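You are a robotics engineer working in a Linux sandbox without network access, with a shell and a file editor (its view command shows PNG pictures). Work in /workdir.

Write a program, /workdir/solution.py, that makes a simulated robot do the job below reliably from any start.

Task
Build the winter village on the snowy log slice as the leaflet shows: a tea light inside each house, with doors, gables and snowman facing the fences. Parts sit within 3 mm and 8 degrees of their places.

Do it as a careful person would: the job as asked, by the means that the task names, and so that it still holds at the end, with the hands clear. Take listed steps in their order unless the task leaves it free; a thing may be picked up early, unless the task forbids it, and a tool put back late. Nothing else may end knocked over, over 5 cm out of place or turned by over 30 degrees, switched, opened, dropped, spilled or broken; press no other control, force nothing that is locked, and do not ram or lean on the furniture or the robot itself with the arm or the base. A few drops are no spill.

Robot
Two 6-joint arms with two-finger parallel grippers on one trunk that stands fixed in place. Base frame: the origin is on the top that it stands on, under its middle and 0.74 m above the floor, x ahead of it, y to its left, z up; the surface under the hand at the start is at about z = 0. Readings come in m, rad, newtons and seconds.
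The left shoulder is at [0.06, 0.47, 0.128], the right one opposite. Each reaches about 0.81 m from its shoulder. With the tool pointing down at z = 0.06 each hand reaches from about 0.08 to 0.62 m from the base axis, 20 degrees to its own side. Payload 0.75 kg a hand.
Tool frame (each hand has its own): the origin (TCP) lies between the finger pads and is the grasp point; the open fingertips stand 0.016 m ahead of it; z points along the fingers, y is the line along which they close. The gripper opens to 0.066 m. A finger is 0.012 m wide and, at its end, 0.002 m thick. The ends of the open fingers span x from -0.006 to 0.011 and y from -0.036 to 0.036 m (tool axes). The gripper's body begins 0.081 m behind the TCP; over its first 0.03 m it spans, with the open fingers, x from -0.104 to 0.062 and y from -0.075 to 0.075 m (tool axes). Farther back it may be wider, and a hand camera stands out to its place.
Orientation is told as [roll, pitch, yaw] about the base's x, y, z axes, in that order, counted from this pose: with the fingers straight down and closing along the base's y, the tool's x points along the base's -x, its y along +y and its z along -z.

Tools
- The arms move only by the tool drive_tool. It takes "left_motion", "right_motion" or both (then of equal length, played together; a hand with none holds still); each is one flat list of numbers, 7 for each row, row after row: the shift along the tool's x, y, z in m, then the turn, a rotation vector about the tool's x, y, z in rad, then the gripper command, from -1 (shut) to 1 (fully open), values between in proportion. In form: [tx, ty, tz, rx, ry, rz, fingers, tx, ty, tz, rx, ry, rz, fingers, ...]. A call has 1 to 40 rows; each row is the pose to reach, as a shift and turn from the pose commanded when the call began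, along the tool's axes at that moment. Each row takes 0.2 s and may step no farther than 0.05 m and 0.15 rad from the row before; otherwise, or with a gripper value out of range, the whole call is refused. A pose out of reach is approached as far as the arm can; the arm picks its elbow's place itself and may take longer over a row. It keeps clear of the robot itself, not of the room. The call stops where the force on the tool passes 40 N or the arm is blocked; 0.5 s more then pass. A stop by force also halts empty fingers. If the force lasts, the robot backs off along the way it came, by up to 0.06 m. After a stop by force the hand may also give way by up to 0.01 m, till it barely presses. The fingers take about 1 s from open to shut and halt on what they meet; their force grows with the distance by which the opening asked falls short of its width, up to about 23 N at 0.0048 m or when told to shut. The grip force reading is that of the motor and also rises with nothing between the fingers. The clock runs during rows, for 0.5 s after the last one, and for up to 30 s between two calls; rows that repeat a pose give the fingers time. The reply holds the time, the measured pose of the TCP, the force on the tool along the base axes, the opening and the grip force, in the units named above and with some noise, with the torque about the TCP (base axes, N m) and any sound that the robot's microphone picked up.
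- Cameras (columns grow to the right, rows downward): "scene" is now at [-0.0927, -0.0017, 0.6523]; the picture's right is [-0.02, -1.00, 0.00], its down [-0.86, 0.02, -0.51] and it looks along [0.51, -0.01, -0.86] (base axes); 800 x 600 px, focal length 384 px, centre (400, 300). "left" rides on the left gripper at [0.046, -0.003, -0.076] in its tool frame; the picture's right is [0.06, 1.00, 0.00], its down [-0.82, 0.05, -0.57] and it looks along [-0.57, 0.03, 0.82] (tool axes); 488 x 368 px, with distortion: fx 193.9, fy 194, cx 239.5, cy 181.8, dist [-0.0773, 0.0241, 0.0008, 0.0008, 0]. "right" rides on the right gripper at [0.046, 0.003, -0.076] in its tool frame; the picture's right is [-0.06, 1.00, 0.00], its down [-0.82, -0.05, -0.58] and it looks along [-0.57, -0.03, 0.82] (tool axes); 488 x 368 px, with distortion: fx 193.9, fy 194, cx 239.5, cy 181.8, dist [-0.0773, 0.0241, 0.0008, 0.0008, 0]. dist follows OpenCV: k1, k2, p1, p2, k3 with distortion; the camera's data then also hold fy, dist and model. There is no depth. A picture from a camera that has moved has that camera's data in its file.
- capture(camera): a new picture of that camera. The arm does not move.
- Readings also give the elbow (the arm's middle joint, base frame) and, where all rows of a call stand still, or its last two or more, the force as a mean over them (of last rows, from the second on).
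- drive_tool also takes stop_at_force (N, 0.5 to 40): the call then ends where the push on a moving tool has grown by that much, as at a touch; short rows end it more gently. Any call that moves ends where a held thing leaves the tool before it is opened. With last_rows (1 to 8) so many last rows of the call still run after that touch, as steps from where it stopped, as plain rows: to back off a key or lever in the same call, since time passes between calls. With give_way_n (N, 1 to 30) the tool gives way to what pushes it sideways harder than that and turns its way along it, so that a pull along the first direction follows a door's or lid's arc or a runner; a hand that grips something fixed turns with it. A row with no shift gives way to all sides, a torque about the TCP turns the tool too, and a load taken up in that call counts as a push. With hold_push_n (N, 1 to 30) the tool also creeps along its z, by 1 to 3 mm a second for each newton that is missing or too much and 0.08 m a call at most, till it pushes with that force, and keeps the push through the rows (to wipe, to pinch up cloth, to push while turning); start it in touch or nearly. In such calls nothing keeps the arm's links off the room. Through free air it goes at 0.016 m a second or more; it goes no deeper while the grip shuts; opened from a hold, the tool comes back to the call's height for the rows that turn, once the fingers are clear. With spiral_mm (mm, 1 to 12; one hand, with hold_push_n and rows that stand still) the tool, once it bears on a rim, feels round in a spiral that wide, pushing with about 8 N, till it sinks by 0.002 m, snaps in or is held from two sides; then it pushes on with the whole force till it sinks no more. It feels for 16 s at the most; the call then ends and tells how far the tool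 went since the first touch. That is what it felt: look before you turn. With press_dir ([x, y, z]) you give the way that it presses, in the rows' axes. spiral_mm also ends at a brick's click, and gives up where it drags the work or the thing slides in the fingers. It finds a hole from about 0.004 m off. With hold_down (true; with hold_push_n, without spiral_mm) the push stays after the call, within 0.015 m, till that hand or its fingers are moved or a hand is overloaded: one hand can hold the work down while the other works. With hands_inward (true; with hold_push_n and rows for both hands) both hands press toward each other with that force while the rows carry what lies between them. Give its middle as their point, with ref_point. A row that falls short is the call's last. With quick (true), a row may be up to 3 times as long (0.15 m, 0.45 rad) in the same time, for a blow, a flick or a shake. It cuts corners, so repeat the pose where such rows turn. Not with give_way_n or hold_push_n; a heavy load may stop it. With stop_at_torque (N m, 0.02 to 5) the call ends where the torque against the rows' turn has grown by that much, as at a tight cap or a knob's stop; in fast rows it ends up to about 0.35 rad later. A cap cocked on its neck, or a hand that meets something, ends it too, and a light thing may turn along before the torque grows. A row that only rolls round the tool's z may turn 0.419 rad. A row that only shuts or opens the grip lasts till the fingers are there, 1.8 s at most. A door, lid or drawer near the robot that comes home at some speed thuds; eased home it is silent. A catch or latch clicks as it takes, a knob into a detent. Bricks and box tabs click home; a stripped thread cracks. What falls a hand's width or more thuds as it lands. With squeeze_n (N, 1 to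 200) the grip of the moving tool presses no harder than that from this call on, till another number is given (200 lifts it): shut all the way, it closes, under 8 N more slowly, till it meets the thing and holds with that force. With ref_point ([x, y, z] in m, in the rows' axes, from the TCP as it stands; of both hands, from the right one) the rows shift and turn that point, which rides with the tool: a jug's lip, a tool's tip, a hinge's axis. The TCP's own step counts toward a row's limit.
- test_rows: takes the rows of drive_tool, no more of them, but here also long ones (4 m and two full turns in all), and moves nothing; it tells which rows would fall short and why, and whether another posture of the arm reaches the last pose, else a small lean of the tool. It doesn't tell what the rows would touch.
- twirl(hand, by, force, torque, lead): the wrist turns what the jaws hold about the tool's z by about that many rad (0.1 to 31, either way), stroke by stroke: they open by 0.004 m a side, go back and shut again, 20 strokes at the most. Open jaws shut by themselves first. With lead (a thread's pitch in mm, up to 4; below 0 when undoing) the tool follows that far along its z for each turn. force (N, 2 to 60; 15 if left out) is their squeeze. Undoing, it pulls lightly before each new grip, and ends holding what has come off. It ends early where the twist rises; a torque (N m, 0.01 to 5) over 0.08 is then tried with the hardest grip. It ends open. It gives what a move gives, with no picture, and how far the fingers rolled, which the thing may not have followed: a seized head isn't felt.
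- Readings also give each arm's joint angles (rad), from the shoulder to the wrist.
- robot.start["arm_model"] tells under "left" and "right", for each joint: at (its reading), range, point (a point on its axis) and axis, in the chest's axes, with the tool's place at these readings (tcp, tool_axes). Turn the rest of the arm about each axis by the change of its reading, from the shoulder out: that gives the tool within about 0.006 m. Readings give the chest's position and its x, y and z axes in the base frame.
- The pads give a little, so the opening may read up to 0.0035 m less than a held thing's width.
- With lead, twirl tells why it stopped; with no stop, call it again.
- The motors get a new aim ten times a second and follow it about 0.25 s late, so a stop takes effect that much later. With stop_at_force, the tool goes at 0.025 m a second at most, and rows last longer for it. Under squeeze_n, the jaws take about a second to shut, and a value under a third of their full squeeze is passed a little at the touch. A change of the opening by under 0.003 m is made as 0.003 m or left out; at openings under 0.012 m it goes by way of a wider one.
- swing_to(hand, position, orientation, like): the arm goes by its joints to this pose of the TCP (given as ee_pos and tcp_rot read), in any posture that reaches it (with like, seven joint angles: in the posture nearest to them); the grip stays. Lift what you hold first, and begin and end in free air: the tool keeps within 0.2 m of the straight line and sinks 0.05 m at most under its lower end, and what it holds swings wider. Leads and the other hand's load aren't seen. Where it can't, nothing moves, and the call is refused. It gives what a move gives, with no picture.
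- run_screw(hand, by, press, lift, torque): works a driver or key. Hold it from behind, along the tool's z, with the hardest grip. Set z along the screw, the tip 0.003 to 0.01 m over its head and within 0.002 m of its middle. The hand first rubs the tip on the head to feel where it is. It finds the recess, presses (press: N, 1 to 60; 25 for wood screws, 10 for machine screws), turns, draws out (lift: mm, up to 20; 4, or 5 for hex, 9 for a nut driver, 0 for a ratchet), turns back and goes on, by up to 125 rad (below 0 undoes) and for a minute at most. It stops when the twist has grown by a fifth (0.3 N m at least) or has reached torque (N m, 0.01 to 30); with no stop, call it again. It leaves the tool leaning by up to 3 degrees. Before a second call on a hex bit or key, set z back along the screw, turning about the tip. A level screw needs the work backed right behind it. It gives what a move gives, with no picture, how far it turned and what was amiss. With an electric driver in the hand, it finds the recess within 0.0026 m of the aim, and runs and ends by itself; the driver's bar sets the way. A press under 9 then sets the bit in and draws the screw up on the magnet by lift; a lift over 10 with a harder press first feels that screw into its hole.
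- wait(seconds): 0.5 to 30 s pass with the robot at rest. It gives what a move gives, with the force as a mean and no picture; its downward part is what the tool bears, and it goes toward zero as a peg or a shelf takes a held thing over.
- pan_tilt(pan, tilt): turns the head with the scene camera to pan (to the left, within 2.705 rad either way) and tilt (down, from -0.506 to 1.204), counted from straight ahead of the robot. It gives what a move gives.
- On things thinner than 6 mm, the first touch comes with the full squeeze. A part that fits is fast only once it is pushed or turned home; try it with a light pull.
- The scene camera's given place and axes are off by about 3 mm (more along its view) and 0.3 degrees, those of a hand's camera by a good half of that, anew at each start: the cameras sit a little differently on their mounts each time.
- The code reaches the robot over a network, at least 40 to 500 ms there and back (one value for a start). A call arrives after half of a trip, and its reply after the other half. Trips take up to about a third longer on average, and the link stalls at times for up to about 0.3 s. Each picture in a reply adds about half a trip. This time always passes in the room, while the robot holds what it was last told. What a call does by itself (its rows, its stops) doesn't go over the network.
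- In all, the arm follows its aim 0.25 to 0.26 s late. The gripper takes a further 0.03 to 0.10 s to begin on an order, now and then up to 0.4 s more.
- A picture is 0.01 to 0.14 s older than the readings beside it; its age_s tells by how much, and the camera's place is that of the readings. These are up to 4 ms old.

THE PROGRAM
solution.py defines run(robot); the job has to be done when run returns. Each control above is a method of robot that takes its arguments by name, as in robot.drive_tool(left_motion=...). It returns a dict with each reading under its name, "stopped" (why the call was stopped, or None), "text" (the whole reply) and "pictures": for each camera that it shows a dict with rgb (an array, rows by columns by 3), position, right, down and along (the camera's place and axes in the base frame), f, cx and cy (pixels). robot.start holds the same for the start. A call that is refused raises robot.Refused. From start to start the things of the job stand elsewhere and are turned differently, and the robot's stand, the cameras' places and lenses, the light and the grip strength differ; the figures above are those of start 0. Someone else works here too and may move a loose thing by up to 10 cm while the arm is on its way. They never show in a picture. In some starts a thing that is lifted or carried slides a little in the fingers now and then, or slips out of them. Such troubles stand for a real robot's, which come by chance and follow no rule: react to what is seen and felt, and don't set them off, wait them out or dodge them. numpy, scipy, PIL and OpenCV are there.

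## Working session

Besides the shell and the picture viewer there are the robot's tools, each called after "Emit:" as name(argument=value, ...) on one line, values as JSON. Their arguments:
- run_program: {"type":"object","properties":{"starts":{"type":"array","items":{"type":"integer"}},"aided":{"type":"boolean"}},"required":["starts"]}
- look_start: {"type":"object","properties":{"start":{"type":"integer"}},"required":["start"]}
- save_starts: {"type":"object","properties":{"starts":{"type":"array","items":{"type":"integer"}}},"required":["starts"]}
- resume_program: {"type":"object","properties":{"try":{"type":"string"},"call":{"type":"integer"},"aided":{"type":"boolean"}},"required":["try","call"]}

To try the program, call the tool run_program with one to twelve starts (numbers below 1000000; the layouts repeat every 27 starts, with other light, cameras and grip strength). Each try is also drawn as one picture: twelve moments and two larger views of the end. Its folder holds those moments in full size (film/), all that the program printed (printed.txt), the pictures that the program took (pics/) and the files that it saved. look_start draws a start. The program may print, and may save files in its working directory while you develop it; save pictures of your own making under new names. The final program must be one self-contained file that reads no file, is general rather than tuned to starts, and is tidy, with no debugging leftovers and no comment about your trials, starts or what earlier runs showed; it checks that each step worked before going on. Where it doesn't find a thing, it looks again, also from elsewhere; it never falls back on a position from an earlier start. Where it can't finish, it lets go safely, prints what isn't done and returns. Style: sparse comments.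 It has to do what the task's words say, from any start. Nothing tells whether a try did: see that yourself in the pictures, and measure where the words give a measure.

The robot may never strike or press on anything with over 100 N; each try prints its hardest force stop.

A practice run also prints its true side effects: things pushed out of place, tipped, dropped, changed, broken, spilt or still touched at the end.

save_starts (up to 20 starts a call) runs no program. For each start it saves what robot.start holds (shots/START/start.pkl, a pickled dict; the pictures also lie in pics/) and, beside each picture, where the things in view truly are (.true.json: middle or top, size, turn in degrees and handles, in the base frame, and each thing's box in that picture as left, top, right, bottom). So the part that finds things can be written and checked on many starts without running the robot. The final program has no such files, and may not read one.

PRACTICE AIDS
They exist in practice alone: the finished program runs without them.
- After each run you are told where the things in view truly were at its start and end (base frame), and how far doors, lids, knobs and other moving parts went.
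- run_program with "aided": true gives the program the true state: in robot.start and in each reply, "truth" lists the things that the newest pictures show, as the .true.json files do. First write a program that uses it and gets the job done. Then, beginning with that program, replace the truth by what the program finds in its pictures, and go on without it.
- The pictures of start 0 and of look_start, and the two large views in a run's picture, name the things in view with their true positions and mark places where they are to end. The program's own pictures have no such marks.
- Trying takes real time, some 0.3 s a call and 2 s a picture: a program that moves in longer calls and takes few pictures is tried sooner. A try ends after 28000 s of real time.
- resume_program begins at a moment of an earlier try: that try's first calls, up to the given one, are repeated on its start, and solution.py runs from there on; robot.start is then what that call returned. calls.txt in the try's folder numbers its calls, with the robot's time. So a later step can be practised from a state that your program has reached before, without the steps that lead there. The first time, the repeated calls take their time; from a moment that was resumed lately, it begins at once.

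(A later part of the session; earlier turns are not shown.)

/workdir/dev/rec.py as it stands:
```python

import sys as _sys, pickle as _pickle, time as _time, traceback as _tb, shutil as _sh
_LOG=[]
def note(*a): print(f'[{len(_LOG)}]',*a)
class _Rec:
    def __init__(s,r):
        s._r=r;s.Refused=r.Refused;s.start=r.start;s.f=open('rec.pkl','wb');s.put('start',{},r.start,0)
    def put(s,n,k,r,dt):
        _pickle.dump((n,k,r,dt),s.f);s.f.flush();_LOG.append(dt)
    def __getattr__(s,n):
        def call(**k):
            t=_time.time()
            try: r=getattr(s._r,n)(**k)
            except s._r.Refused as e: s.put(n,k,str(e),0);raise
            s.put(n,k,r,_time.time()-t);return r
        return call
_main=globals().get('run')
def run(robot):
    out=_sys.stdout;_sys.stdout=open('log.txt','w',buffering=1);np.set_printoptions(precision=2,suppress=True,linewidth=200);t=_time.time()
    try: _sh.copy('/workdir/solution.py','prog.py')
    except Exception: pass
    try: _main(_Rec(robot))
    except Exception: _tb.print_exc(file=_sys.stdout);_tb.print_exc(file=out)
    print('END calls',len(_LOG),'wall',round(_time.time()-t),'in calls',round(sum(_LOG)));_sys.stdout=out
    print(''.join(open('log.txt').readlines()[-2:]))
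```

View /tmp/a.png

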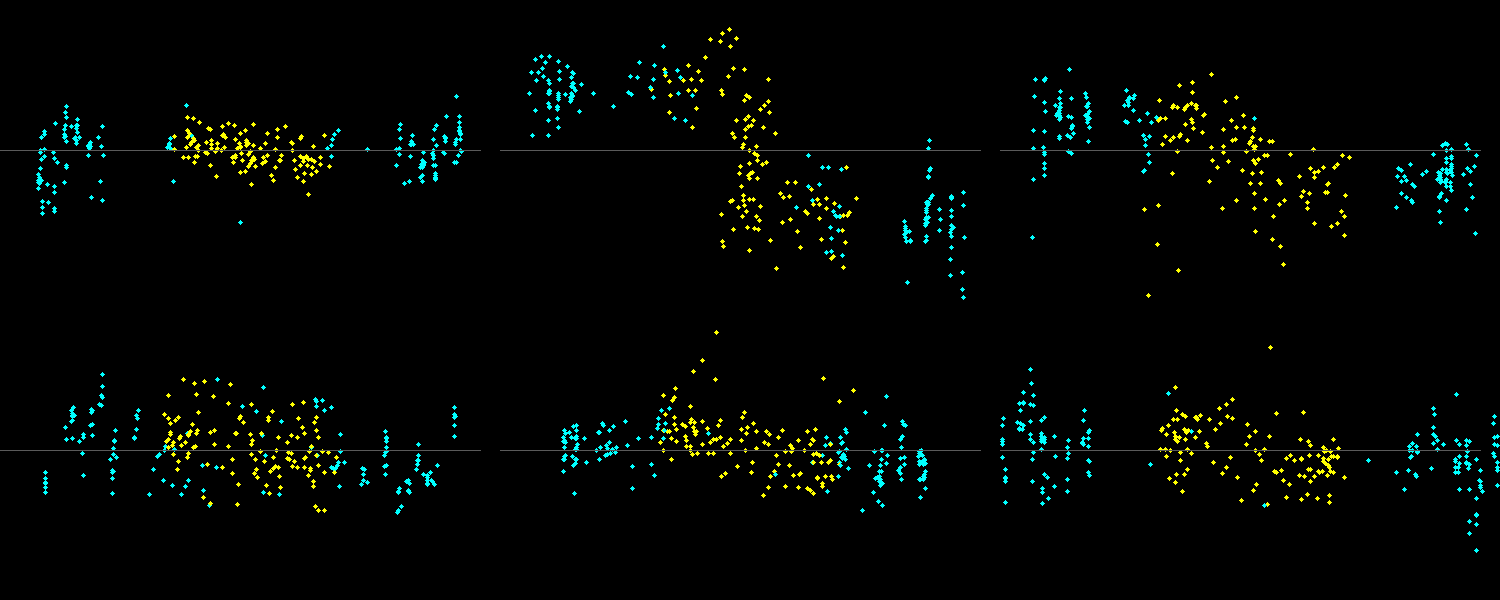

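```bash
cd /workdir && ls -la . src dev runs && wc -l src/*.py dev/*.py && cat build.py && cat src/a_geom.py src/b_models.py
```

```text
.:
total 88
drwxr-xr-x  8 agent agent  4096 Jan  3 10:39 .
drwxr-xr-x 22 root  root   4096 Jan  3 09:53 ..
-rw-r--r--  1 agent agent   529 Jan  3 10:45 build.py
drwxr-xr-x  3 agent agent  4096 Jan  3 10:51 dev
drwxr-xr-x  2 agent agent  4096 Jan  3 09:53 pics
drwxr-xr-x 14 agent agent  4096 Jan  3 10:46 runs
drwxr-xr-x 33 agent agent  4096 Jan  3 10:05 shots
-rw-r--r--  1 agent agent 39738 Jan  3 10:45 solution.py
drwxr-xr-x  2 agent agent  4096 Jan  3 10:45 src
drwxr-xr-x  3 agent agent  4096 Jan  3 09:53 start0
-rw-r--r--  1 agent agent   548 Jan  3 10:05 summ.py
-rw-r--r--  1 agent agent   619 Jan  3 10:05 tab.py

dev:
total 140
drwxr-xr-x 3 agent agent  4096 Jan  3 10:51 .
drwxr-xr-x 8 agent agent  4096 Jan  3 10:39 ..
drwxr-xr-x 2 agent agent  4096 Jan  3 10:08 __pycache__
-rw-r--r-- 1 agent agent  1049 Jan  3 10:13 calfit0.py
-rw-r--r-- 1 agent agent  2606 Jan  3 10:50 dv.py
-rw-r--r-- 1 agent agent  2570 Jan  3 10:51 fr.py
-rw-r--r-- 1 agent agent  3822 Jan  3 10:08 kin0.py
-rw-r--r-- 1 agent agent 38208 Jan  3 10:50 lib.py
-rw-r--r-- 1 agent agent  1875 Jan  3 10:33 meas0.py
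-rw-r--r-- 1 agent agent   434 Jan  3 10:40 old.py
-rw-r--r-- 1 agent agent  1141 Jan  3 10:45 rec.py
-rw-r--r-- 1 agent agent  4275 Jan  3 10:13 slicefit0.py
-rw-r--r-- 1 agent agent   786 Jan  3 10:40 t1.py
-rw-r--r-- 1 agent agent  2692 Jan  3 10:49 t10.py
-rw-r--r-- 1 agent agent  1705 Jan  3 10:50 t11.py
-rw-r--r-- 1 agent agent  1268 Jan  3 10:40 t2.py
-rw-r--r-- 1 agent agent  1197 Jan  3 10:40 t3.py
-rw-r--r-- 1 agent agent   935 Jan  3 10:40 t4.py
-rw-r--r-- 1 agent agent  2655 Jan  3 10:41 t5.py
-rw-r--r-- 1 agent agent   958 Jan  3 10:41 t6.py
-rw-r--r-- 1 agent agent   978 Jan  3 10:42 t7.py
-rw-r--r-- 1 agent agent  1285 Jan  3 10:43 t8.py
-rw-r--r-- 1 agent agent   651 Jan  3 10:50 t9.py
-rw-r--r-- 1 agent agent  1634 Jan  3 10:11 viz.py
-rw-r--r-- 1 agent agent   791 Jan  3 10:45 x1.py

runs:
total 56
drwxr-xr-x 14 agent agent 4096 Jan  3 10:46 .
drwxr-xr-x  8 agent agent 4096 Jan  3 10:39 ..
drwxr-xr-x  3 agent agent 4096 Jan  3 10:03 002_start1
drwxr-xr-x  4 agent agent 4096 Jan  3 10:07 004_start1
drwxr-xr-x  4 agent agent 4096 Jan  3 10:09 005_start1
drwxr-xr-x  4 agent agent 4096 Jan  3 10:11 006_start1
drwxr-xr-x  4 agent agent 4096 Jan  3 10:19 007_start1
drwxr-xr-x  4 agent agent 4096 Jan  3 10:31 008_start1
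drwxr-xr-x  4 agent agent 4096 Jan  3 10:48 009_start0
drwxr-xr-x  4 agent agent 4096 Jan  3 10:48 009_start13
drwxr-xr-x  4 agent agent 4096 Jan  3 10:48 009_start17
drwxr-xr-x  4 agent agent 4096 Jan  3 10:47 009_start23
drwxr-xr-x  4 agent agent 4096 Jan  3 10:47 009_start7
drwxr-xr-x  4 agent agent 4096 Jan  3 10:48 009_start8

src:
total 56
drwxr-xr-x 2 agent agent  4096 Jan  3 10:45 .
drwxr-xr-x 8 agent agent  4096 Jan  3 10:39 ..
-rw-r--r-- 1 agent agent  1833 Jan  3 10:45 a_geom.py
-rw-r--r-- 1 agent agent 11128 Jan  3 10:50 b_models.py
-rw-r--r-- 1 agent agent 11061 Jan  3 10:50 c_vision.py
-rw-r--r-- 1 agent agent  6511 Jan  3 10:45 d_arm.py
-rw-r--r-- 1 agent agent  4752 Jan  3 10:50 e_space.py
-rw-r--r-- 1 agent agent  2898 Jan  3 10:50 f_job.py
    83 src/a_geom.py
   220 src/b_models.py
   208 src/c_vision.py
   132 src/d_arm.py
    99 src/e_space.py
    63 src/f_job.py
    21 dev/calfit0.py
    53 dev/dv.py
    36 dev/fr.py
    73 dev/kin0.py
   807 dev/lib.py
    23 dev/meas0.py
     8 dev/old.py
    25 dev/rec.py
    73 dev/slicefit0.py
    15 dev/t1.py
    41 dev/t10.py
    20 dev/t11.py
    20 dev/t2.py
    18 dev/t3.py
    14 dev/t4.py
    37 dev/t5.py
    17 dev/t6.py
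    15 dev/t7.py
    18 dev/t8.py
    14 dev/t9.py
    30 dev/viz.py
    13 dev/x1.py
  2196 total
import sys, glob, re
src=''.join(open(f).read() for f in sorted(glob.glob('/workdir/src/[a-z]_*.py'))).rstrip()+'\n'
open('/workdir/dev/lib.py','w').write(src+'\ndef note(*a): print(*a)\n')
mode=sys.argv[1] if len(sys.argv)>1 else ''
if mode=='final':
    src=re.sub(r'(?m)^ *note\(.*\n','',src);open('/workdir/solution.py','w').write(src)
elif mode:
    open('/workdir/solution.py','w').write(src+open('/workdir/dev/rec.py').read()+(open(f'/workdir/dev/{mode}.py').read() if mode!='dev' else ''))
print(src.count('\n'),'lines')
"""Builds the winter village on the log slice. Lengths are in mm, angles in rad."""
import itertools
from functools import cached_property

import cv2
import numpy as np
from scipy.optimize import least_squares
from scipy.spatial.transform import Rotation

DEG = np.pi / 180
X, Y, Z = np.eye(3)
RANDOM = np.random.default_rng(0)


# ---------------------------------------------------------------- rigid motions

def pose(R=np.eye(3), p=(0, 0, 0)):
    R, p = np.asarray(R, float), np.asarray(p, float)
    T = np.zeros(np.broadcast_shapes(R.shape[:-2], p.shape[:-1]) + (4, 4))
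    T[..., :3, :3], T[..., :3, 3], T[..., 3, 3] = R, p, 1
    return T


def rot(v):
    v = np.asarray(v, float)
    return Rotation.from_rotvec(v.reshape(-1, 3)).as_matrix().reshape(v.shape + (3,))


def turn(axis, angle):
    return pose(rot(np.multiply.outer(angle, axis)))


def shift(p):
    return pose(p=p)


def inv(T):
    R = np.swapaxes(T[..., :3, :3], -1, -2)
    return pose(R, -(R @ T[..., :3, 3:])[..., 0])


def apply(T, P):
    return P @ np.swapaxes(T[..., :3, :3], -1, -2) + T[..., None, :3, 3]


def point(T, p):
    return T[..., :3, :3] @ p + T[..., :3, 3]


def from_twist(v):
    return pose(rot(v[..., 3:]), v[..., :3])


def twist(T):
    return np.r_[T[:3, 3], Rotation.from_matrix(T[:3, :3]).as_rotvec()]


def norm(v):
    return np.linalg.norm(v, axis=-1)


def unit(v):
    return v / np.maximum(norm(v), 1e-9)[..., None]


def spread(*s):
    """Standard deviations of a twist: three in mm, three in degrees."""
    return np.r_[s[:3], np.multiply(s[3:], DEG)]


def tilt_of(T):
    return np.arccos(np.clip(T[..., 2, 2], -1, 1))


def yaw_of(T):
    return np.arctan2(T[..., 1, 0] - T[..., 0, 1], T[..., 0, 0] + T[..., 1, 1])


def circle(n):
    a = np.arange(n) * 2 * np.pi / n
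    return np.c_[np.cos(a), np.sin(a)]


# ---------------------------------------------------------------- shapes

BOARD, TABLE, WHITE, SNOW, RED, BLUE, YELLOW, BLACK, BROWN, WOOD, HOLE, FIR, TEAL, GREEN, ORANGE, DOOR, OTHER = range(17)

# In log units: range of brightness, red over blue, green over both, their spreads, and the slope between them.
PALETTE = np.array([
    [4.3, 5.1, -.135, -.008, .045, .016, 0], [4.1, 5.25, .125, -.018, .045, .016, 0], [4.7, 6.3, .01, .006, .06, .018, .12],
    [5.45, 6.3, -.03, -.004, .06, .018, 0], [3.4, 4.9, .8, -.37, .2, .05, -.4], [3.5, 5.1, -.65, -.01, .15, .035, -.05],
    [4.5, 5.7, .52, .14, .15, .035, .27], [3.3, 4.2, 0, -.015, .09, .025, 0], [3.5, 4.6, .36, -.03, .17, .022, 0],
    [4.3, 5.6, .46, .025, .12, .022, .1], [3.9, 5.7, .26, .015, .08, .022, .1], [3.3, 4.6, -.05, .12, .07, .05, 0],
    [3.6, 5.1, -.45, .26, .19, .03, -.52], [4.2, 5.15, -.4, .3, .16, .035, -.3], [4.6, 5.5, .65, .0, .2, .04, 0],
    [3.5, 4.3, .27, .05, .12, .12, 0], [3, 6, 0, 0, .4, .2, 0]], np.float32)
BOARD_RGB, TABLE_RGB = np.array([100, 107, 115]), np.array([132, 120, 113])


def cast(quads, rays):
    """Depth and index of the nearest face on each ray from the origin."""
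    normal = np.cross(quads[:, 2] - quads[:, 0], quads[:, 3] - quads[:, 1])
    offset = (normal * quads[:, 0]).sum(1)
    front = np.flatnonzero(offset < 0)
    if not len(front) or not len(rays):
        return np.full(len(rays), np.inf), np.zeros(len(rays), int)
    q, rays = quads[front], rays.astype(np.float32)
    sides = np.cross(q, np.roll(q, -1, 1)).astype(np.float32)
    near = rays @ (normal[front] / offset[front, None]).astype(np.float32).T
    for k in range(4):
        near *= rays @ sides[:, k].T <= 0
    best = near.argmax(1)
    near = near[np.arange(len(rays)), best]
    return np.where(near > 0, 1 / np.maximum(near, 1e-9), np.inf), front[best]


class Mesh:
    """Quads with their material and, for painted marks, the material beneath."""

    def __init__(self, *groups, trust=1.):
        self.trust = trust
        faces = [f for g in groups for f in g]
        self.quads = np.array([f[0] for f in faces], float)
        self.material = np.array([f[1] for f in faces])
        self.beneath = np.array([f[2] for f in faces])
        self.corners = np.unique(self.quads.reshape(-1, 3).round(2), axis=0)
        self.centre = (self.corners.min(0) + self.corners.max(0)) / 2
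        self.radius = norm(self.corners - self.centre).max()
        self.normal = unit(np.cross(self.quads[:, 2] - self.quads[:, 0], self.quads[:, 3] - self.quads[:, 1]))
        self.solid = self.quads[self.beneath < 0]

    @cached_property
    def edges(self):
        """Directed edges: their ends, their face, the face across them and whether they show face-on."""
        owner = {}
        for f, quad in enumerate(self.quads.round(2).tolist()):
            for a, b in zip(quad, quad[1:] + quad[:1]):
                if a != b:
                    owner[tuple(a), tuple(b)] = f
        face = np.array(list(owner.values()))
        twin = np.array([owner.get((b, a), -1) for a, b in owner])
        crease = (self.normal[face] * self.normal[twin]).sum(1) < .7
        sharp = (twin < 0) | (face < twin) & (crease | (self.material[face] != self.material[twin]))
        return np.array(list(owner)), face, twin, sharp

    @cached_property
    def skin(self):
        """Points all over the surface, some 3 mm apart."""
        points = []
        for a, b, c, d in self.solid:
            u = np.linspace(0, 1, 2 + int(max(norm(b - a), norm(c - d)) / 2.5))[:, None, None]
            v = np.linspace(0, 1, 2 + int(max(norm(d - a), norm(c - b)) / 2.5))[:, None]
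            points.append(((1 - v) * (a + u * (b - a)) + v * (d + u * (c - d))).reshape(-1, 3))
        return thinned(np.concatenate([self.corners] + points), 2)


def thinned(points, cell):
    return points[np.unique(np.floor(points / cell), axis=0, return_index=True)[1]]


def moved(faces, T):
    return [(apply(T, np.array(q, float)), m, b) for q, m, b in faces]


def around(faces, quarters):
    return [f for k in quarters for f in moved(faces, turn(Z, k * np.pi / 2))]


def skinned(rings, materials):
    """Faces between successive anticlockwise rings."""
    return [([a[i - 1], a[i], b[i], b[i - 1]], m, -1)
            for a, b, m in zip(rings, rings[1:], materials) for i in range(len(a))]


def flat(ring, material, beneath=-1):
    return [([ring[0], ring[i], ring[i + 1], ring[min(i + 2, len(ring) - 1)]], material, beneath)
            for i in range(1, len(ring) - 1, 2)]


def level(outline, z):
    return np.c_[outline, np.full(len(outline), z)]


SQUARE = np.array([[1., 1], [-1, 1], [-1, -1], [1, -1]])
ROUND = circle(20) * 1.008
OVAL = circle(12) * 1.02


def loft(outline, material, *profile):
    """A body whose outline is scaled along (size, height[, material from there on]) steps."""
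    materials = list(itertools.accumulate(profile, lambda m, p: p[2] if len(p) > 2 else m, initial=material))[1:]
    rings = [level(outline * p[0], p[1]) for p in profile]
    faces = skinned(rings, materials)
    if (rings[0] != rings[-1]).any():
        faces += flat(rings[0][::-1], material) + flat(rings[-1], materials[-1])
    return faces


def block(material, x, y, z, top=None):
    outline = SQUARE * np.r_[np.diff(x), np.diff(y)] / 2 + [np.mean(x), np.mean(y)]
    return loft(outline, material, (1, z[0]), (1, z[1], material if top is None else top))


def upright(outline, x):
    """An anticlockwise (y, z) outline on the plane at x."""
    return np.c_[np.full(len(outline), x), outline]


def plate(outline, half, material, face=None):
    rings = [upright(outline, -half), upright(outline, half)]
    face = material if face is None else face
    return skinned(rings, [material]) + flat(rings[0][::-1], face) + flat(rings[1], face)


def mark(outline, size, at, x, material, beneath):
    return flat(upright(outline * size + at, x + .05), material, beneath)


def ball(radius, height, angles):
    return [(radius * np.cos(a * DEG), height + radius * np.sin(a * DEG)) for a in angles]


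def house_mesh(colour):
    def windows(y):
        return [f for s in (-y, y) for f in mark(OVAL if colour == WHITE else SQUARE, (5.2, 5.8), (s, 27.7), 24, YELLOW, colour)]
    return Mesh(loft(SQUARE, colour, (21, 0), (24, 0), (24, 46), (21, 46), (21, 0)), around(windows(9.6), (0, 1, 3)),
                around(windows(15.4) + mark(SQUARE, (6.5, 13), (0, 16), 24, DOOR, colour), [2]))


def roof_mesh(colour):
    slab = plate(np.array([[27.8, 6], [29.3, 7.8], [0, 39.5], [0, 36.3]]), 25.5, WHITE)
    return Mesh(loft(SQUARE, WOOD, (20.4, 0), (20.4, 6)), plate(np.array([[-27.5, 6], [27.5, 6], [0, 36]]), 25, WHITE, colour),
                around(slab + mark(OVAL, (5, 5), (0, 17), 25, YELLOW, colour), (0, 2)))


def fir_mesh(colour, radius, height):
    return Mesh(loft(ROUND, WOOD, (8, 0), (8, 17.5)),
                loft(OVAL, colour, (.7 * radius, 21), (radius, 25), (.6 * radius, .5 * height + 12), (1.5, height)), trust=.5)


def snowman_mesh():
    nose = moved(loft(circle(6), ORANGE, (1.8, 7.5), (.4, 16.5)), shift([0, 0, 42]) @ turn(Y, -np.pi / 2))
    return Mesh(nose, loft(ROUND, WHITE, (10, 0), *ball(12.7, 22.5, (-38, -12, 12, 36, 56)), (7.1, 34, RED), (8.8, 34.5),
                           (8.8, 36), (7, 36.6, WHITE), *ball(8.7, 42, (-12, 10)), (7.7, 46, BLACK), (9.3, 46.1),
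                           (9.3, 47.5), (6.2, 47.6), (6.2, 57)))


def fence_mesh():
    picket = np.array([[-3, 11], [3, 11], [3, 30.5], [0, 34], [-3, 30.5]])
    return Mesh(block(BROWN, (-2, 2), (-28, 28), (0, 11)), *[plate(picket + [y, 0], 2, BROWN) for y in range(-25, 26, 10)],
                *[block(BROWN, (-1.9, 1.9), (-22, 22), z) for z in ((14.5, 18), (25, 28))])


MESHES = {
    'tea light': Mesh(loft(ROUND, WHITE, (17.5, 0), (17.5, 20)),
                      loft(OVAL, YELLOW, (2, 22), (3.7, 26), (3.4, 30), (1, 36))),
    'red house': house_mesh(RED), 'white house': house_mesh(WHITE), 'blue house': house_mesh(BLUE),
    'red roof': roof_mesh(RED), 'white roof': roof_mesh(WHITE), 'blue roof': roof_mesh(BLUE),
    'tower': Mesh(loft(SQUARE, WHITE, (13, 0), (13, 84.5)), loft(SQUARE, WOOD, (5, 84.5), (5, 91)),
                  around(mark(OVAL, (7, 7), (0, 74), 13, BLUE, WHITE)
                         + mark(OVAL, (4.2, 7.5), (0, 50), 13, YELLOW, WHITE), range(4))),
    'spire': Mesh(loft(SQUARE, BROWN, (14.5, 0), (14.5, 12, GREEN), (7, 21), (.8, 52)),
                  loft(OVAL, YELLOW, *ball(2.4, 54.5, (-70, -25, 25, 70)))),
    'green fir': fir_mesh(FIR, 18, 85), 'teal fir': fir_mesh(TEAL, 14.5, 62),
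    'lamp': Mesh(loft(OVAL, BLACK, (6.9, 0), (6.9, 13), (2, 22), (2, 51), (5.5, 53, YELLOW), (7.5, 68, BLACK), (8.5, 68.1),
                      (.5, 75))),
    'snowman': snowman_mesh(), 'fence': fence_mesh(),
}

# The slice's frame is at the middle of its top; x points away from the fences.
SLICE_SIZE, SLICE_HEIGHT, BOARD_HEIGHT, RACK_HEIGHT = np.array([110, 155]), 30, 12, 20
RECESSES = {
    'red': ((20, 88), SQUARE * 24.8), 'white': ((60, 12), SQUARE * 24.8), 'blue': ((18, -94), SQUARE * 24.8),
    'tower': ((68, -42), SQUARE * 13.6), 'back': ((76, 68), ROUND * 8.5), 'left': ((-36, 112), ROUND * 8.5),
    'right': ((-42, -108), ROUND * 8.5), 'lamp': ((-16, -30), ROUND * 7.5), 'snowman': ((-20, 22), ROUND * 10.5),
    'left slot': ((-72, 48), SQUARE * (2.55, 28.6)), 'right slot': ((-72, -48), SQUARE * (2.55, 28.6)),
}
SNOW_LINE = circle(36) * SLICE_SIZE * (.97 + .022 * circle(36)[:, :1])
SLICE = Mesh(loft(circle(36) * SLICE_SIZE + [2, 0], BROWN, (1, -SLICE_HEIGHT), (1, -.05, WOOD)), flat(level(SNOW_LINE, 0), SNOW, WOOD), trust=.03)
HOLES = Mesh(*[flat(level(outline + at, .05), HOLE, SNOW) for at, outline in RECESSES.values()])

# The board's frame is on the table, under the middle of the slice's place.
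BOARD_X, BOARD_Y = (-170, 150), (-400, 400)
RACKS = (((-132, -108), (-383, -217)), ((-28, 8), (-288, -188)), ((-38, -2), (187, 223)), ((-28, 8), (257, 293)))
BOARD_MESH = Mesh(block(WOOD, BOARD_X, BOARD_Y, (0, BOARD_HEIGHT), BOARD), *[block(WOOD, *r, (BOARD_HEIGHT, RACK_HEIGHT)) for r in RACKS], trust=.5)

LEAFLET = Mesh(moved(block(WHITE, (0, 3), (-215, 215), (0, 304)), shift([173, 0, 0]) @ turn(Y, 24 * DEG)), trust=0)

# The hand, in the tool's frame; PAD is the middle of the finger pads.
FINGER = Mesh(skinned([np.array([[x1, y1, z], [x0, y1, z], [x0, 0, z], [x1, 0, z]]) for z, x0, x1, y1 in (
    (-81, -25, 21, 24), (-56, -33, 31, 24), (-40, -28, 22, 23), (-20, -18, 14, 17), (0, -9, 11, 9), (16.5, -2, 8, 2))],
    [OTHER] * 5))
HAND = Mesh(block(OTHER, (-38, 25), (-75, 75), (-110, -81)), block(OTHER, (30, 62), (-22, 22), (-110, -70)),
            block(OTHER, (-115, -30), (-27, 27), (-145, -95)), block(OTHER, (-38, 38), (-38, 38), (-230, -110)))
FINGER_POINTS = np.r_[thinned(FINGER.skin[FINGER.skin[:, 2] > -10], 4), thinned(FINGER.skin, 9), FINGER.corners]
HAND_POINTS = np.r_[thinned(HAND.skin, 18), HAND.corners]
PAD, OPEN = np.array([3, 0, 10.5]), 66


def both(finger, width):
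    one = finger + [0, width / 2, 0]
    return np.concatenate([one, one * [1, -1, 1]])
```

```bash
cd /workdir && cat src/c_vision.py src/d_arm.py
```

```text
# ---------------------------------------------------------------- pictures

class View:
    """A picture without its lens distortion, and the camera's pose."""

    def __init__(self, picture, T, blockers=()):
        self.T, self.f, self.mid = T, picture['f'], np.array([picture['cx'], picture['cy']])
        self.rgb = np.ascontiguousarray(picture['rgb'])
        self.size = np.array(self.rgb.shape[1::-1])
        if picture.get('dist') is not None:
            given, plain = (np.array([[self.f, 0, self.mid[0]], [0, fy, self.mid[1]], [0, 0, 1]])
                            for fy in (picture['fy'], self.f))
            maps = cv2.initUndistortRectifyMap(given, np.array(picture['dist']), None, plain, tuple(self.size), cv2.CV_32FC1)
            self.rgb = cv2.remap(self.rgb, *maps, cv2.INTER_CUBIC)
        self.grey = self.rgb.astype(np.float32)
        self.free = np.zeros(self.rgb.shape[:2], np.uint8)
        self.free[3:-3, 3:-3] = 1
        self.colours = None
        for quads in blockers:
            self.block(quads)

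    def pixels(self, P):
        """Where points in the camera's frame lie in the picture."""
        return P[..., :2] * (self.f / np.maximum(P[..., 2:], 3)) + self.mid

    def rays(self, uv):
        return np.c_[(uv - self.mid) / self.f, np.ones(len(uv))]

    def index(self, uv):
        ij = np.clip(uv + .5, 0, self.size - 1).astype(np.int32)
        return ij[..., 1] * self.size[0] + ij[..., 0]

    def shows(self, P):
        P = apply(inv(self.T), P)
        return (self.free.ravel()[self.index(self.pixels(P))] > 0) & (P[..., 2] > 10)

    def cover(self, quads, grow=0):
        mask = np.zeros_like(self.free)
        quads = apply(inv(self.T), quads)
        for q in np.clip(self.pixels(quads[quads[..., 2].max(1) > 3]), -2e4, 2e4):
            cv2.fillConvexPoly(mask, (q * 8).astype(np.int32), 1, shift=3)
        return cv2.dilate(mask, np.ones((2 * grow + 1,) * 2, np.uint8)) > 0

    def block(self, quads):
        self.free[self.cover(quads, 3)] = 0

    def classify(self, board_points):
        """How well each pixel suits each material, with the board as the measure of light and colour cast."""
        seen = board_points[self.shows(board_points)]
        pixels = self.grey.reshape(-1, 3)
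        samples = pixels[self.index(self.pixels(apply(inv(self.T), seen)))]
        samples = samples[(samples[:, 2] > 1.04 * samples[:, 0]) & (samples[:, 1] < 215)]
        gain = np.median(samples, 0) / BOARD_RGB if len(samples) > 12 else np.full(3, np.percentile(pixels, 85) / 240)
        r, g, b = np.log(cv2.GaussianBlur(self.grey, (0, 0), .6).reshape(-1, 3) / gain.astype(np.float32) + 20).T
        light, warm, green = (r + g + b) / 3, r - b, g - (r + b) / 2
        light[pixels[:, 1] > 245] = 5.7
        lo, hi, w0, g0, sw, sg, slope = PALETTE.T[..., None]
        far = (((light - np.clip(light, lo, hi)) / .14) ** 2 + ((warm - w0) / sw) ** 2
               + ((green - g0 - slope * (warm - w0)) / sg) ** 2)
        odds = (1 + far / 5) ** -3 * (sw * sg) ** -.6
        self.colours = odds / odds.max(0)
        self.known = self.colours[[BOARD, TABLE]].max(0)

    def explain(self, mesh, T):
        """Marks the pixels that this body accounts for."""
        at = np.flatnonzero(self.cover(apply(T, mesh.quads), 1))
        self.known[at] = np.maximum(self.known[at], self.colours[:, at][np.unique(mesh.material)].max(0, initial=0))


def faces_before(view, bodies, rays):
    """The solid faces, in the camera's frame, of those bodies that may lie on the rays."""
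    axis = unit(unit(rays).mean(0))
    cone = np.arccos(np.clip(unit(rays) @ axis, -1, 1)).max()
    faces = [np.zeros((0, 4, 3))]
    for mesh, T in bodies:
        T = inv(view.T) @ T
        centre = point(T, mesh.centre)
        if np.arccos(unit(centre) @ axis * .999999) < cone + np.arcsin(min(1, mesh.radius / norm(centre))) * 1.05:
            faces.append(apply(T, mesh.solid))
    return np.concatenate(faces)


def outline_of(mesh, T, step):
    """Points (camera frame) on the edges that face the camera, their direction, span and the materials beside them."""
    ends, face, twin, sharp = mesh.edges
    eye = inv(T)[:3, 3]
    facing = (mesh.normal * unit(eye - mesh.quads[:, 0])).sum(1)
    rim = (facing[twin] <= 0) | (twin < 0)
    drawn = (facing[face] > np.where(twin < 0, .15, 0)) & (rim | sharp & (facing[face] > .08) & (facing[twin] > .08))
    face, twin, rim = face[drawn], twin[drawn], rim[drawn]
    a, b = np.moveaxis(apply(T, ends[drawn]), 1, 0)
    length = norm(unit(a) - unit(b)) / step
    count = np.ceil(length).astype(int)
    i = np.repeat(np.arange(len(a)), count)
    u = (np.arange(len(i)) - np.repeat(np.cumsum(count) - count, count) + .5) / count[i]
    outer = np.where(rim, mesh.beneath[face], mesh.material[twin])
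    return a[i] + u[:, None] * (b - a)[i], (b - a)[i], mesh.trust * length[i] / count[i], mesh.material[face][i], outer[i]


class Contour:
    """The visible edges of bodies in a view, and the picture's edges that lie near each of their points."""

    def __init__(self, view, bodies, others, reach):
        camera = inv(view.T)
        found = [outline_of(mesh, camera @ T, (3 if mesh.radius < 100 else 5) / view.f) for mesh, T in bodies]
        P, along, span, inner, outer = (np.concatenate(a) for a in zip(*found))
        keep = np.flatnonzero((view.free.ravel()[view.index(view.pixels(P))] > 0) & (P[:, 2] > 10))
        if len(keep):
            rays = P[keep] / P[keep, 2:]
            keep = keep[cast(faces_before(view, bodies + others, rays), rays)[0] > P[keep, 2] - 1.5]
        self.view, self.P, self.span = view, P[keep], span[keep]
        self.inner, self.outer = inner[keep], outer[keep]
        self.uv = view.pixels(self.P)
        tangent = unit(view.pixels(self.P + .01 * unit(along[keep])) - self.uv)
        self.normal = tangent @ [[0, 1], [-1, 0]]
        self.world = apply(view.T, self.P)
        if len(keep):
            self.scan(tangent, int(np.ceil(reach)))

    def scan(self, tangent, reach):
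        view = self.view
        s = np.arange(-reach - 2, reach + 2.1, .5)
        lines = self.uv[:, None] + s[:, None] * self.normal[:, None]
        left, mid, right = (cv2.remap(view.grey, (lines + k * tangent[:, None]).astype(np.float32), None, cv2.INTER_CUBIC)
                            for k in (-1, 0, 1))
        profile = (left + mid + right) / 3
        across = norm(profile[:, 2:] - profile[:, :-2])
        slant = norm(right - left)[:, 1:-1] / 2
        before, peak, after = across[:, 2:-4], across[:, 3:-3], across[:, 4:-2]
        at = view.index(lines)
        free = view.free.ravel()[at]
        is_peak = (peak >= before) & (peak > after) & (free[:, 2:-6] & free[:, 6:-2] > 0)
        self.offset = s[4:-4] + .25 * (before - after) / np.minimum(before - 2 * peak + after, -1e-6) * is_peak
        # Bright faces glare over their edges.
        near, far = profile[:, 2:-6, 1], profile[:, 6:-2, 1]
        self.offset += .3 * (far - near) / (far + near + 1) + .15 * np.sign(far - near) * (np.maximum(far, near) > 250)
        floor = 3 + .025 * norm(profile[:, 4:-4])
        self.strength = is_peak * peak ** 2 / (peak ** 2 + floor ** 2 + 4 * slant[:, 3:-3] ** 2)
        if view.colours is not None:
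            inner, outer = (view.colours[m[:, None], at] for m in (self.inner, self.outer))
            a, b = np.s_[:, 1:-7], np.s_[:, 7:-1]
            fits = np.where((self.inner == self.outer)[:, None], .6 * np.minimum(inner[a], inner[b]),
                            np.maximum(inner[a] * (1 - .7 * inner[b]), (self.outer >= 0)[:, None] * outer[b] * (1 - .7 * outer[a])))
            self.strength *= .2 + .8 * fits

    def errors(self, M, width):
        """After the motion M: the points, how far the matching edges lie from them, and how well they match."""
        world = apply(M, self.world)
        P = apply(inv(self.view.T), world)
        gap = self.offset - ((self.view.pixels(P) - self.uv) * self.normal).sum(1)[:, None]
        weight = self.strength ** 2 * np.exp(-.5 * (gap / width) ** 2)
        total = weight.sum(1)
        slope = np.c_[self.normal, -(self.normal * P[:, :2]).sum(1) / P[:, 2]] * (self.view.f / P[:, 2:])
        return world, slope @ self.view.T[:3, :3].T, (weight * gap).sum(1) / (total + 1e-9), total / (total + .06)


def refine(bodies, views, sigma, frame=None, others=(), widths=(5, 2.5, 1.3, .8), start=np.eye(4)):
    """Moves rigidly joined bodies onto the pictures' edges; sigma tells how far they may be off, in a frame.
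    Returns the motion and what the pictures tell about it."""
    frame = shift(point(bodies[0][1], bodies[0][0].centre)) if frame is None else frame
    M, seen = start, np.zeros((6, 6))
    for width in widths:
        contours = [Contour(v, [(mesh, M @ T) for mesh, T in bodies], list(others), 2.2 * width) for v in views]
        base = inv(M)
        for _ in range(4):
            seen, pull = np.zeros((6, 6)), np.zeros(6)
            for c in contours:
                if len(c.P):
                    world, slope, gap, weight = c.errors(M @ base, width)
                    slope = slope @ frame[:3, :3]
                    J = np.c_[slope, np.cross(apply(inv(frame), world), slope)]
                    weight = weight * c.span / (.3 + width ** 2)
                    seen += J.T @ (J * weight[:, None])
                    pull += J.T @ (gap * weight)
            step = np.linalg.solve(seen + np.diag(sigma ** -2), pull - twist(inv(frame) @ M @ frame) / sigma ** 2)
            M = frame @ from_twist(step) @ inv(frame) @ M
    return M, seen


def climb(score, sigma, rounds=6, count=300):
    """The best-scoring twist, found by sampling ever closer around the good ones."""
    mean, best = np.zeros(len(sigma)), np.zeros(len(sigma))
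    for _ in range(rounds):
        tried = np.r_[[best], mean + RANDOM.standard_normal((count, len(sigma))) * sigma]
        good = tried[np.argsort(-score(tried))[:count // 8]]
        mean, best, sigma = good.mean(0), good[0], .25 * sigma + .75 * good.std(0)
    return best


def align_camera(view, bodies, sigma):
    """Corrects the view's pose by fixed bodies: by colour, then by edges. Returns what the edges tell of it."""
    rays = view.rays(np.argwhere(view.free[::10, ::10])[:, ::-1] * 10.)
    depth, face = cast(np.concatenate([apply(inv(view.T) @ T, mesh.quads) for mesh, T in bodies]), rays)
    hit = np.isfinite(depth)
    P, material = rays[hit] * depth[hit, None], np.concatenate([mesh.material for mesh, _ in bodies])[face[hit]]
    material = np.where(material == SNOW, WHITE, material)
    weight = 1 / np.sqrt(np.bincount(material)[material] + 20)

    def score(v):
        at = view.index(view.pixels(apply(from_twist(v), P)))
        return np.where(view.free.ravel()[at], view.colours[material, at], .5) @ weight

    start = view.T @ from_twist(climb(score, sigma * [.3, .3, .3, 1, 1, 1])) @ inv(view.T)
    M, seen = refine(bodies, [view], sigma, view.T, widths=(6, 4, 2.5, 1.3, .8), start=start)
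    view.T = inv(M) @ view.T
    return seen


# ---------------------------------------------------------------- arms

UPPER_ARM, ELBOW_BEND, FOREARM, WRIST = np.hypot(300, 59.55), np.arctan2(59.55, 300), 300, 199.7
LOWEST = np.array([-3.054, -1.815, .035, -3.054, .25, -3.054]) + .06
HIGHEST = np.array([3.054, 1.2217, 3.107, 3.054, 2.199, 3.054]) - .06
POINTING_DOWN = np.diag([-1., 1, -1])
FRICTION = np.array([3, 20, 12, 7, 7, 6]) / 1000
CALIBRATION_SPREAD = np.r_[np.full(6, 3 * DEG), spread(2, 2, 2, .2, .2, .2), 5, 5, 2]


class Setback(Exception):
    """A step did not go as planned; the job looks again and goes on from what it finds."""


def wrap(a):
    return (a + np.pi) % (2 * np.pi) - np.pi


def forward(shoulder, q):
    q = np.moveaxis(q, -1, 0)
    waist = shift(shoulder) @ turn(Z, q[0])
    elbow = waist @ turn(Y, q[1] + ELBOW_BEND) @ shift(UPPER_ARM * Z) @ turn(Y, q[2] - ELBOW_BEND)
    return elbow @ shift(FOREARM * Z) @ turn(Z, q[3]) @ turn(Y, q[4]) @ turn(Z, q[5]) @ shift(WRIST * Z)


def inverse(shoulder, T):
    """Joint angles, elbow up; NaN beyond reach."""
    x, y, z = np.moveaxis(point(T, -WRIST * Z) - shoulder, -1, 0)
    c = (x * x + y * y + z * z - UPPER_ARM ** 2 - FOREARM ** 2) / (2 * UPPER_ARM * FOREARM)
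    bend = np.arccos(np.clip(c, -1, 1))
    waist = np.arctan2(y, x)
    lean = np.arctan2(np.hypot(x, y), z) - np.arctan2(FOREARM * np.sin(bend), UPPER_ARM + FOREARM * np.cos(bend))
    M = inv(turn(Z, waist) @ turn(Y, lean + bend)) @ T
    q = np.stack([waist, lean - ELBOW_BEND, bend + ELBOW_BEND, np.arctan2(M[..., 1, 2], M[..., 0, 2]), tilt_of(M),
                  np.arctan2(M[..., 2, 1], -M[..., 2, 0])], -1)
    return np.where((abs(c) < .96)[..., None], q, np.nan)


def camera_pose(picture):
    u, _, v = np.linalg.svd(np.array([picture['right'], picture['down'], picture['along']]).T)
    return pose(u @ v, np.array(picture['position']) * 1000)


class Arm:
    def __init__(self, robot, name):
        self.robot, self.name, self.side = robot, name, 1 if name == 'left' else -1
        self.shoulder = np.array([60, 470 * self.side, 128.1])
        self.errors, self.sightings = np.zeros(len(CALIBRATION_SPREAD)), []
        self.opening, self.held = OPEN, None
        self.read(robot.start)
        self.mount = inv(forward(self.shoulder, self.q)) @ camera_pose(robot.start['pictures'][name])
        self.aim = self.q - self.sag(self.q)

    def read(self, reply):
        R = Rotation.from_euler('xyz', reply[self.name + '_tcp_rot']).as_matrix() @ POINTING_DOWN
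        exact = inverse(self.shoulder, pose(R, np.array(reply[self.name + '_ee_pos']) * 1000))
        q = np.delete(reply[self.name + '_joint angles'], 2) * [-self.side, 1, 1, -self.side, 1, -self.side]
        self.q = exact if abs(exact - q).max() < .005 else q
        self.width = reply[self.name + '_grip_width'] * 1000

    def tool(self, q=None, errors=None):
        """Where the tool truly is at these joint readings."""
        errors = self.errors if errors is None else errors
        return forward(self.shoulder + errors[12:15], (self.q if q is None else q) + errors[:6])

    def camera(self, q=None, errors=None):
        errors = self.errors if errors is None else errors
        return self.tool(q, errors) @ self.mount @ from_twist(errors[6:12])

    def joints(self, T):
        q = wrap(inverse(self.shoulder + self.errors[12:15], T) - self.errors[:6])
        return np.where(((q > LOWEST) & (q < HIGHEST)).all(-1, keepdims=True), q, np.nan)

    def calibrate(self, T, seen):
        """Adds a sighting of the camera's true pose and fits the errors of the joints and the mount anew."""
        doubt = np.linalg.inv(seen / 4 + np.diag(spread(99, 99, 99, 30, 30, 30) ** -2)) + np.diag(spread(.7, .7, .7, .2, .2, .2) ** 2)
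        self.sightings.append((self.q, inv(T), np.linalg.inv(np.linalg.cholesky(doubt))))
        q, back, weight = (np.array(a) for a in zip(*self.sightings))

        def misfit(errors):
            off = back @ self.camera(q, errors)
            off = np.c_[off[:, :3, 3], Rotation.from_matrix(off[:, :3, :3]).as_rotvec()]
            return np.r_[(weight @ off[..., None]).ravel(), errors / CALIBRATION_SPREAD]

        fit = least_squares(misfit, self.errors, loss='soft_l1', f_scale=1.5, x_scale=CALIBRATION_SPREAD)
        self.errors = fit.x
        note('cal', self.name, fit.x[:6] / DEG, fit.x[6:9], fit.x[12:], 'res', fit.fun[-21:-15])

    @staticmethod
    def sag(q):
        return np.zeros(6)

    def send(self, aims, **options):
        """Plays joint aims as rows of the tool."""
        for first in range(0, len(aims), 20):
            part = aims[first:first + 20]
            steps = inv(forward(self.shoulder, self.aim)) @ forward(self.shoulder, part)
            rows = np.c_[steps[:, :3, 3] / 1000, Rotation.from_matrix(steps[:, :3, :3]).as_rotvec(),
                         np.full(len(part), 2 * self.opening / OPEN - 1)]
            reply = self.robot.drive_tool(**{self.name + '_motion': rows.ravel().tolist()}, **options)
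            self.read(reply)
            self.aim = part[-1]
            if reply['stopped']:
                self.aim = self.q - self.sag(self.q)
                raise Setback(reply['stopped'])

    def follow(self, way, step=40, rest=1):
        """Moves through joint readings, leading each joint by its friction."""
        aims, before, lead = [self.aim], self.q, self.aim - self.q + self.sag(self.q)
        for q in way:
            lead = np.where(abs(q - before) > .001, np.sign(q - before) * FRICTION, lead)
            start, end = aims[-1] if q is not way[0] else self.aim, q + lead - self.sag(q)
            for count in itertools.count(1):
                stretch = np.linspace(start, end, count + 1)
                T = forward(self.shoulder, stretch)
                hops = inv(T[:-1]) @ T[1:]
                if norm(hops[:, :3, 3]).max() < step and Rotation.from_matrix(hops[:, :3, :3]).magnitude().max() < .14:
                    break
            aims += list(stretch[1:])
            before = q
        self.send(np.array(aims[1:] + aims[-1:] * rest))

    def grip(self, opening, **options):
        self.opening = min(opening, OPEN)
        self.send(self.aim[None], **options)

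    def looking(self, target, distance, heading, pitch):
        """The tool's pose from which the camera sees the target just beyond the fingertips."""
        T = turn(Z, heading) @ turn(Y, -pitch) @ pose(POINTING_DOWN)
        return shift(target - T[:3, :3] @ (self.mount[:3, 3] + distance * unit(Z - .25 * X))) @ T
```

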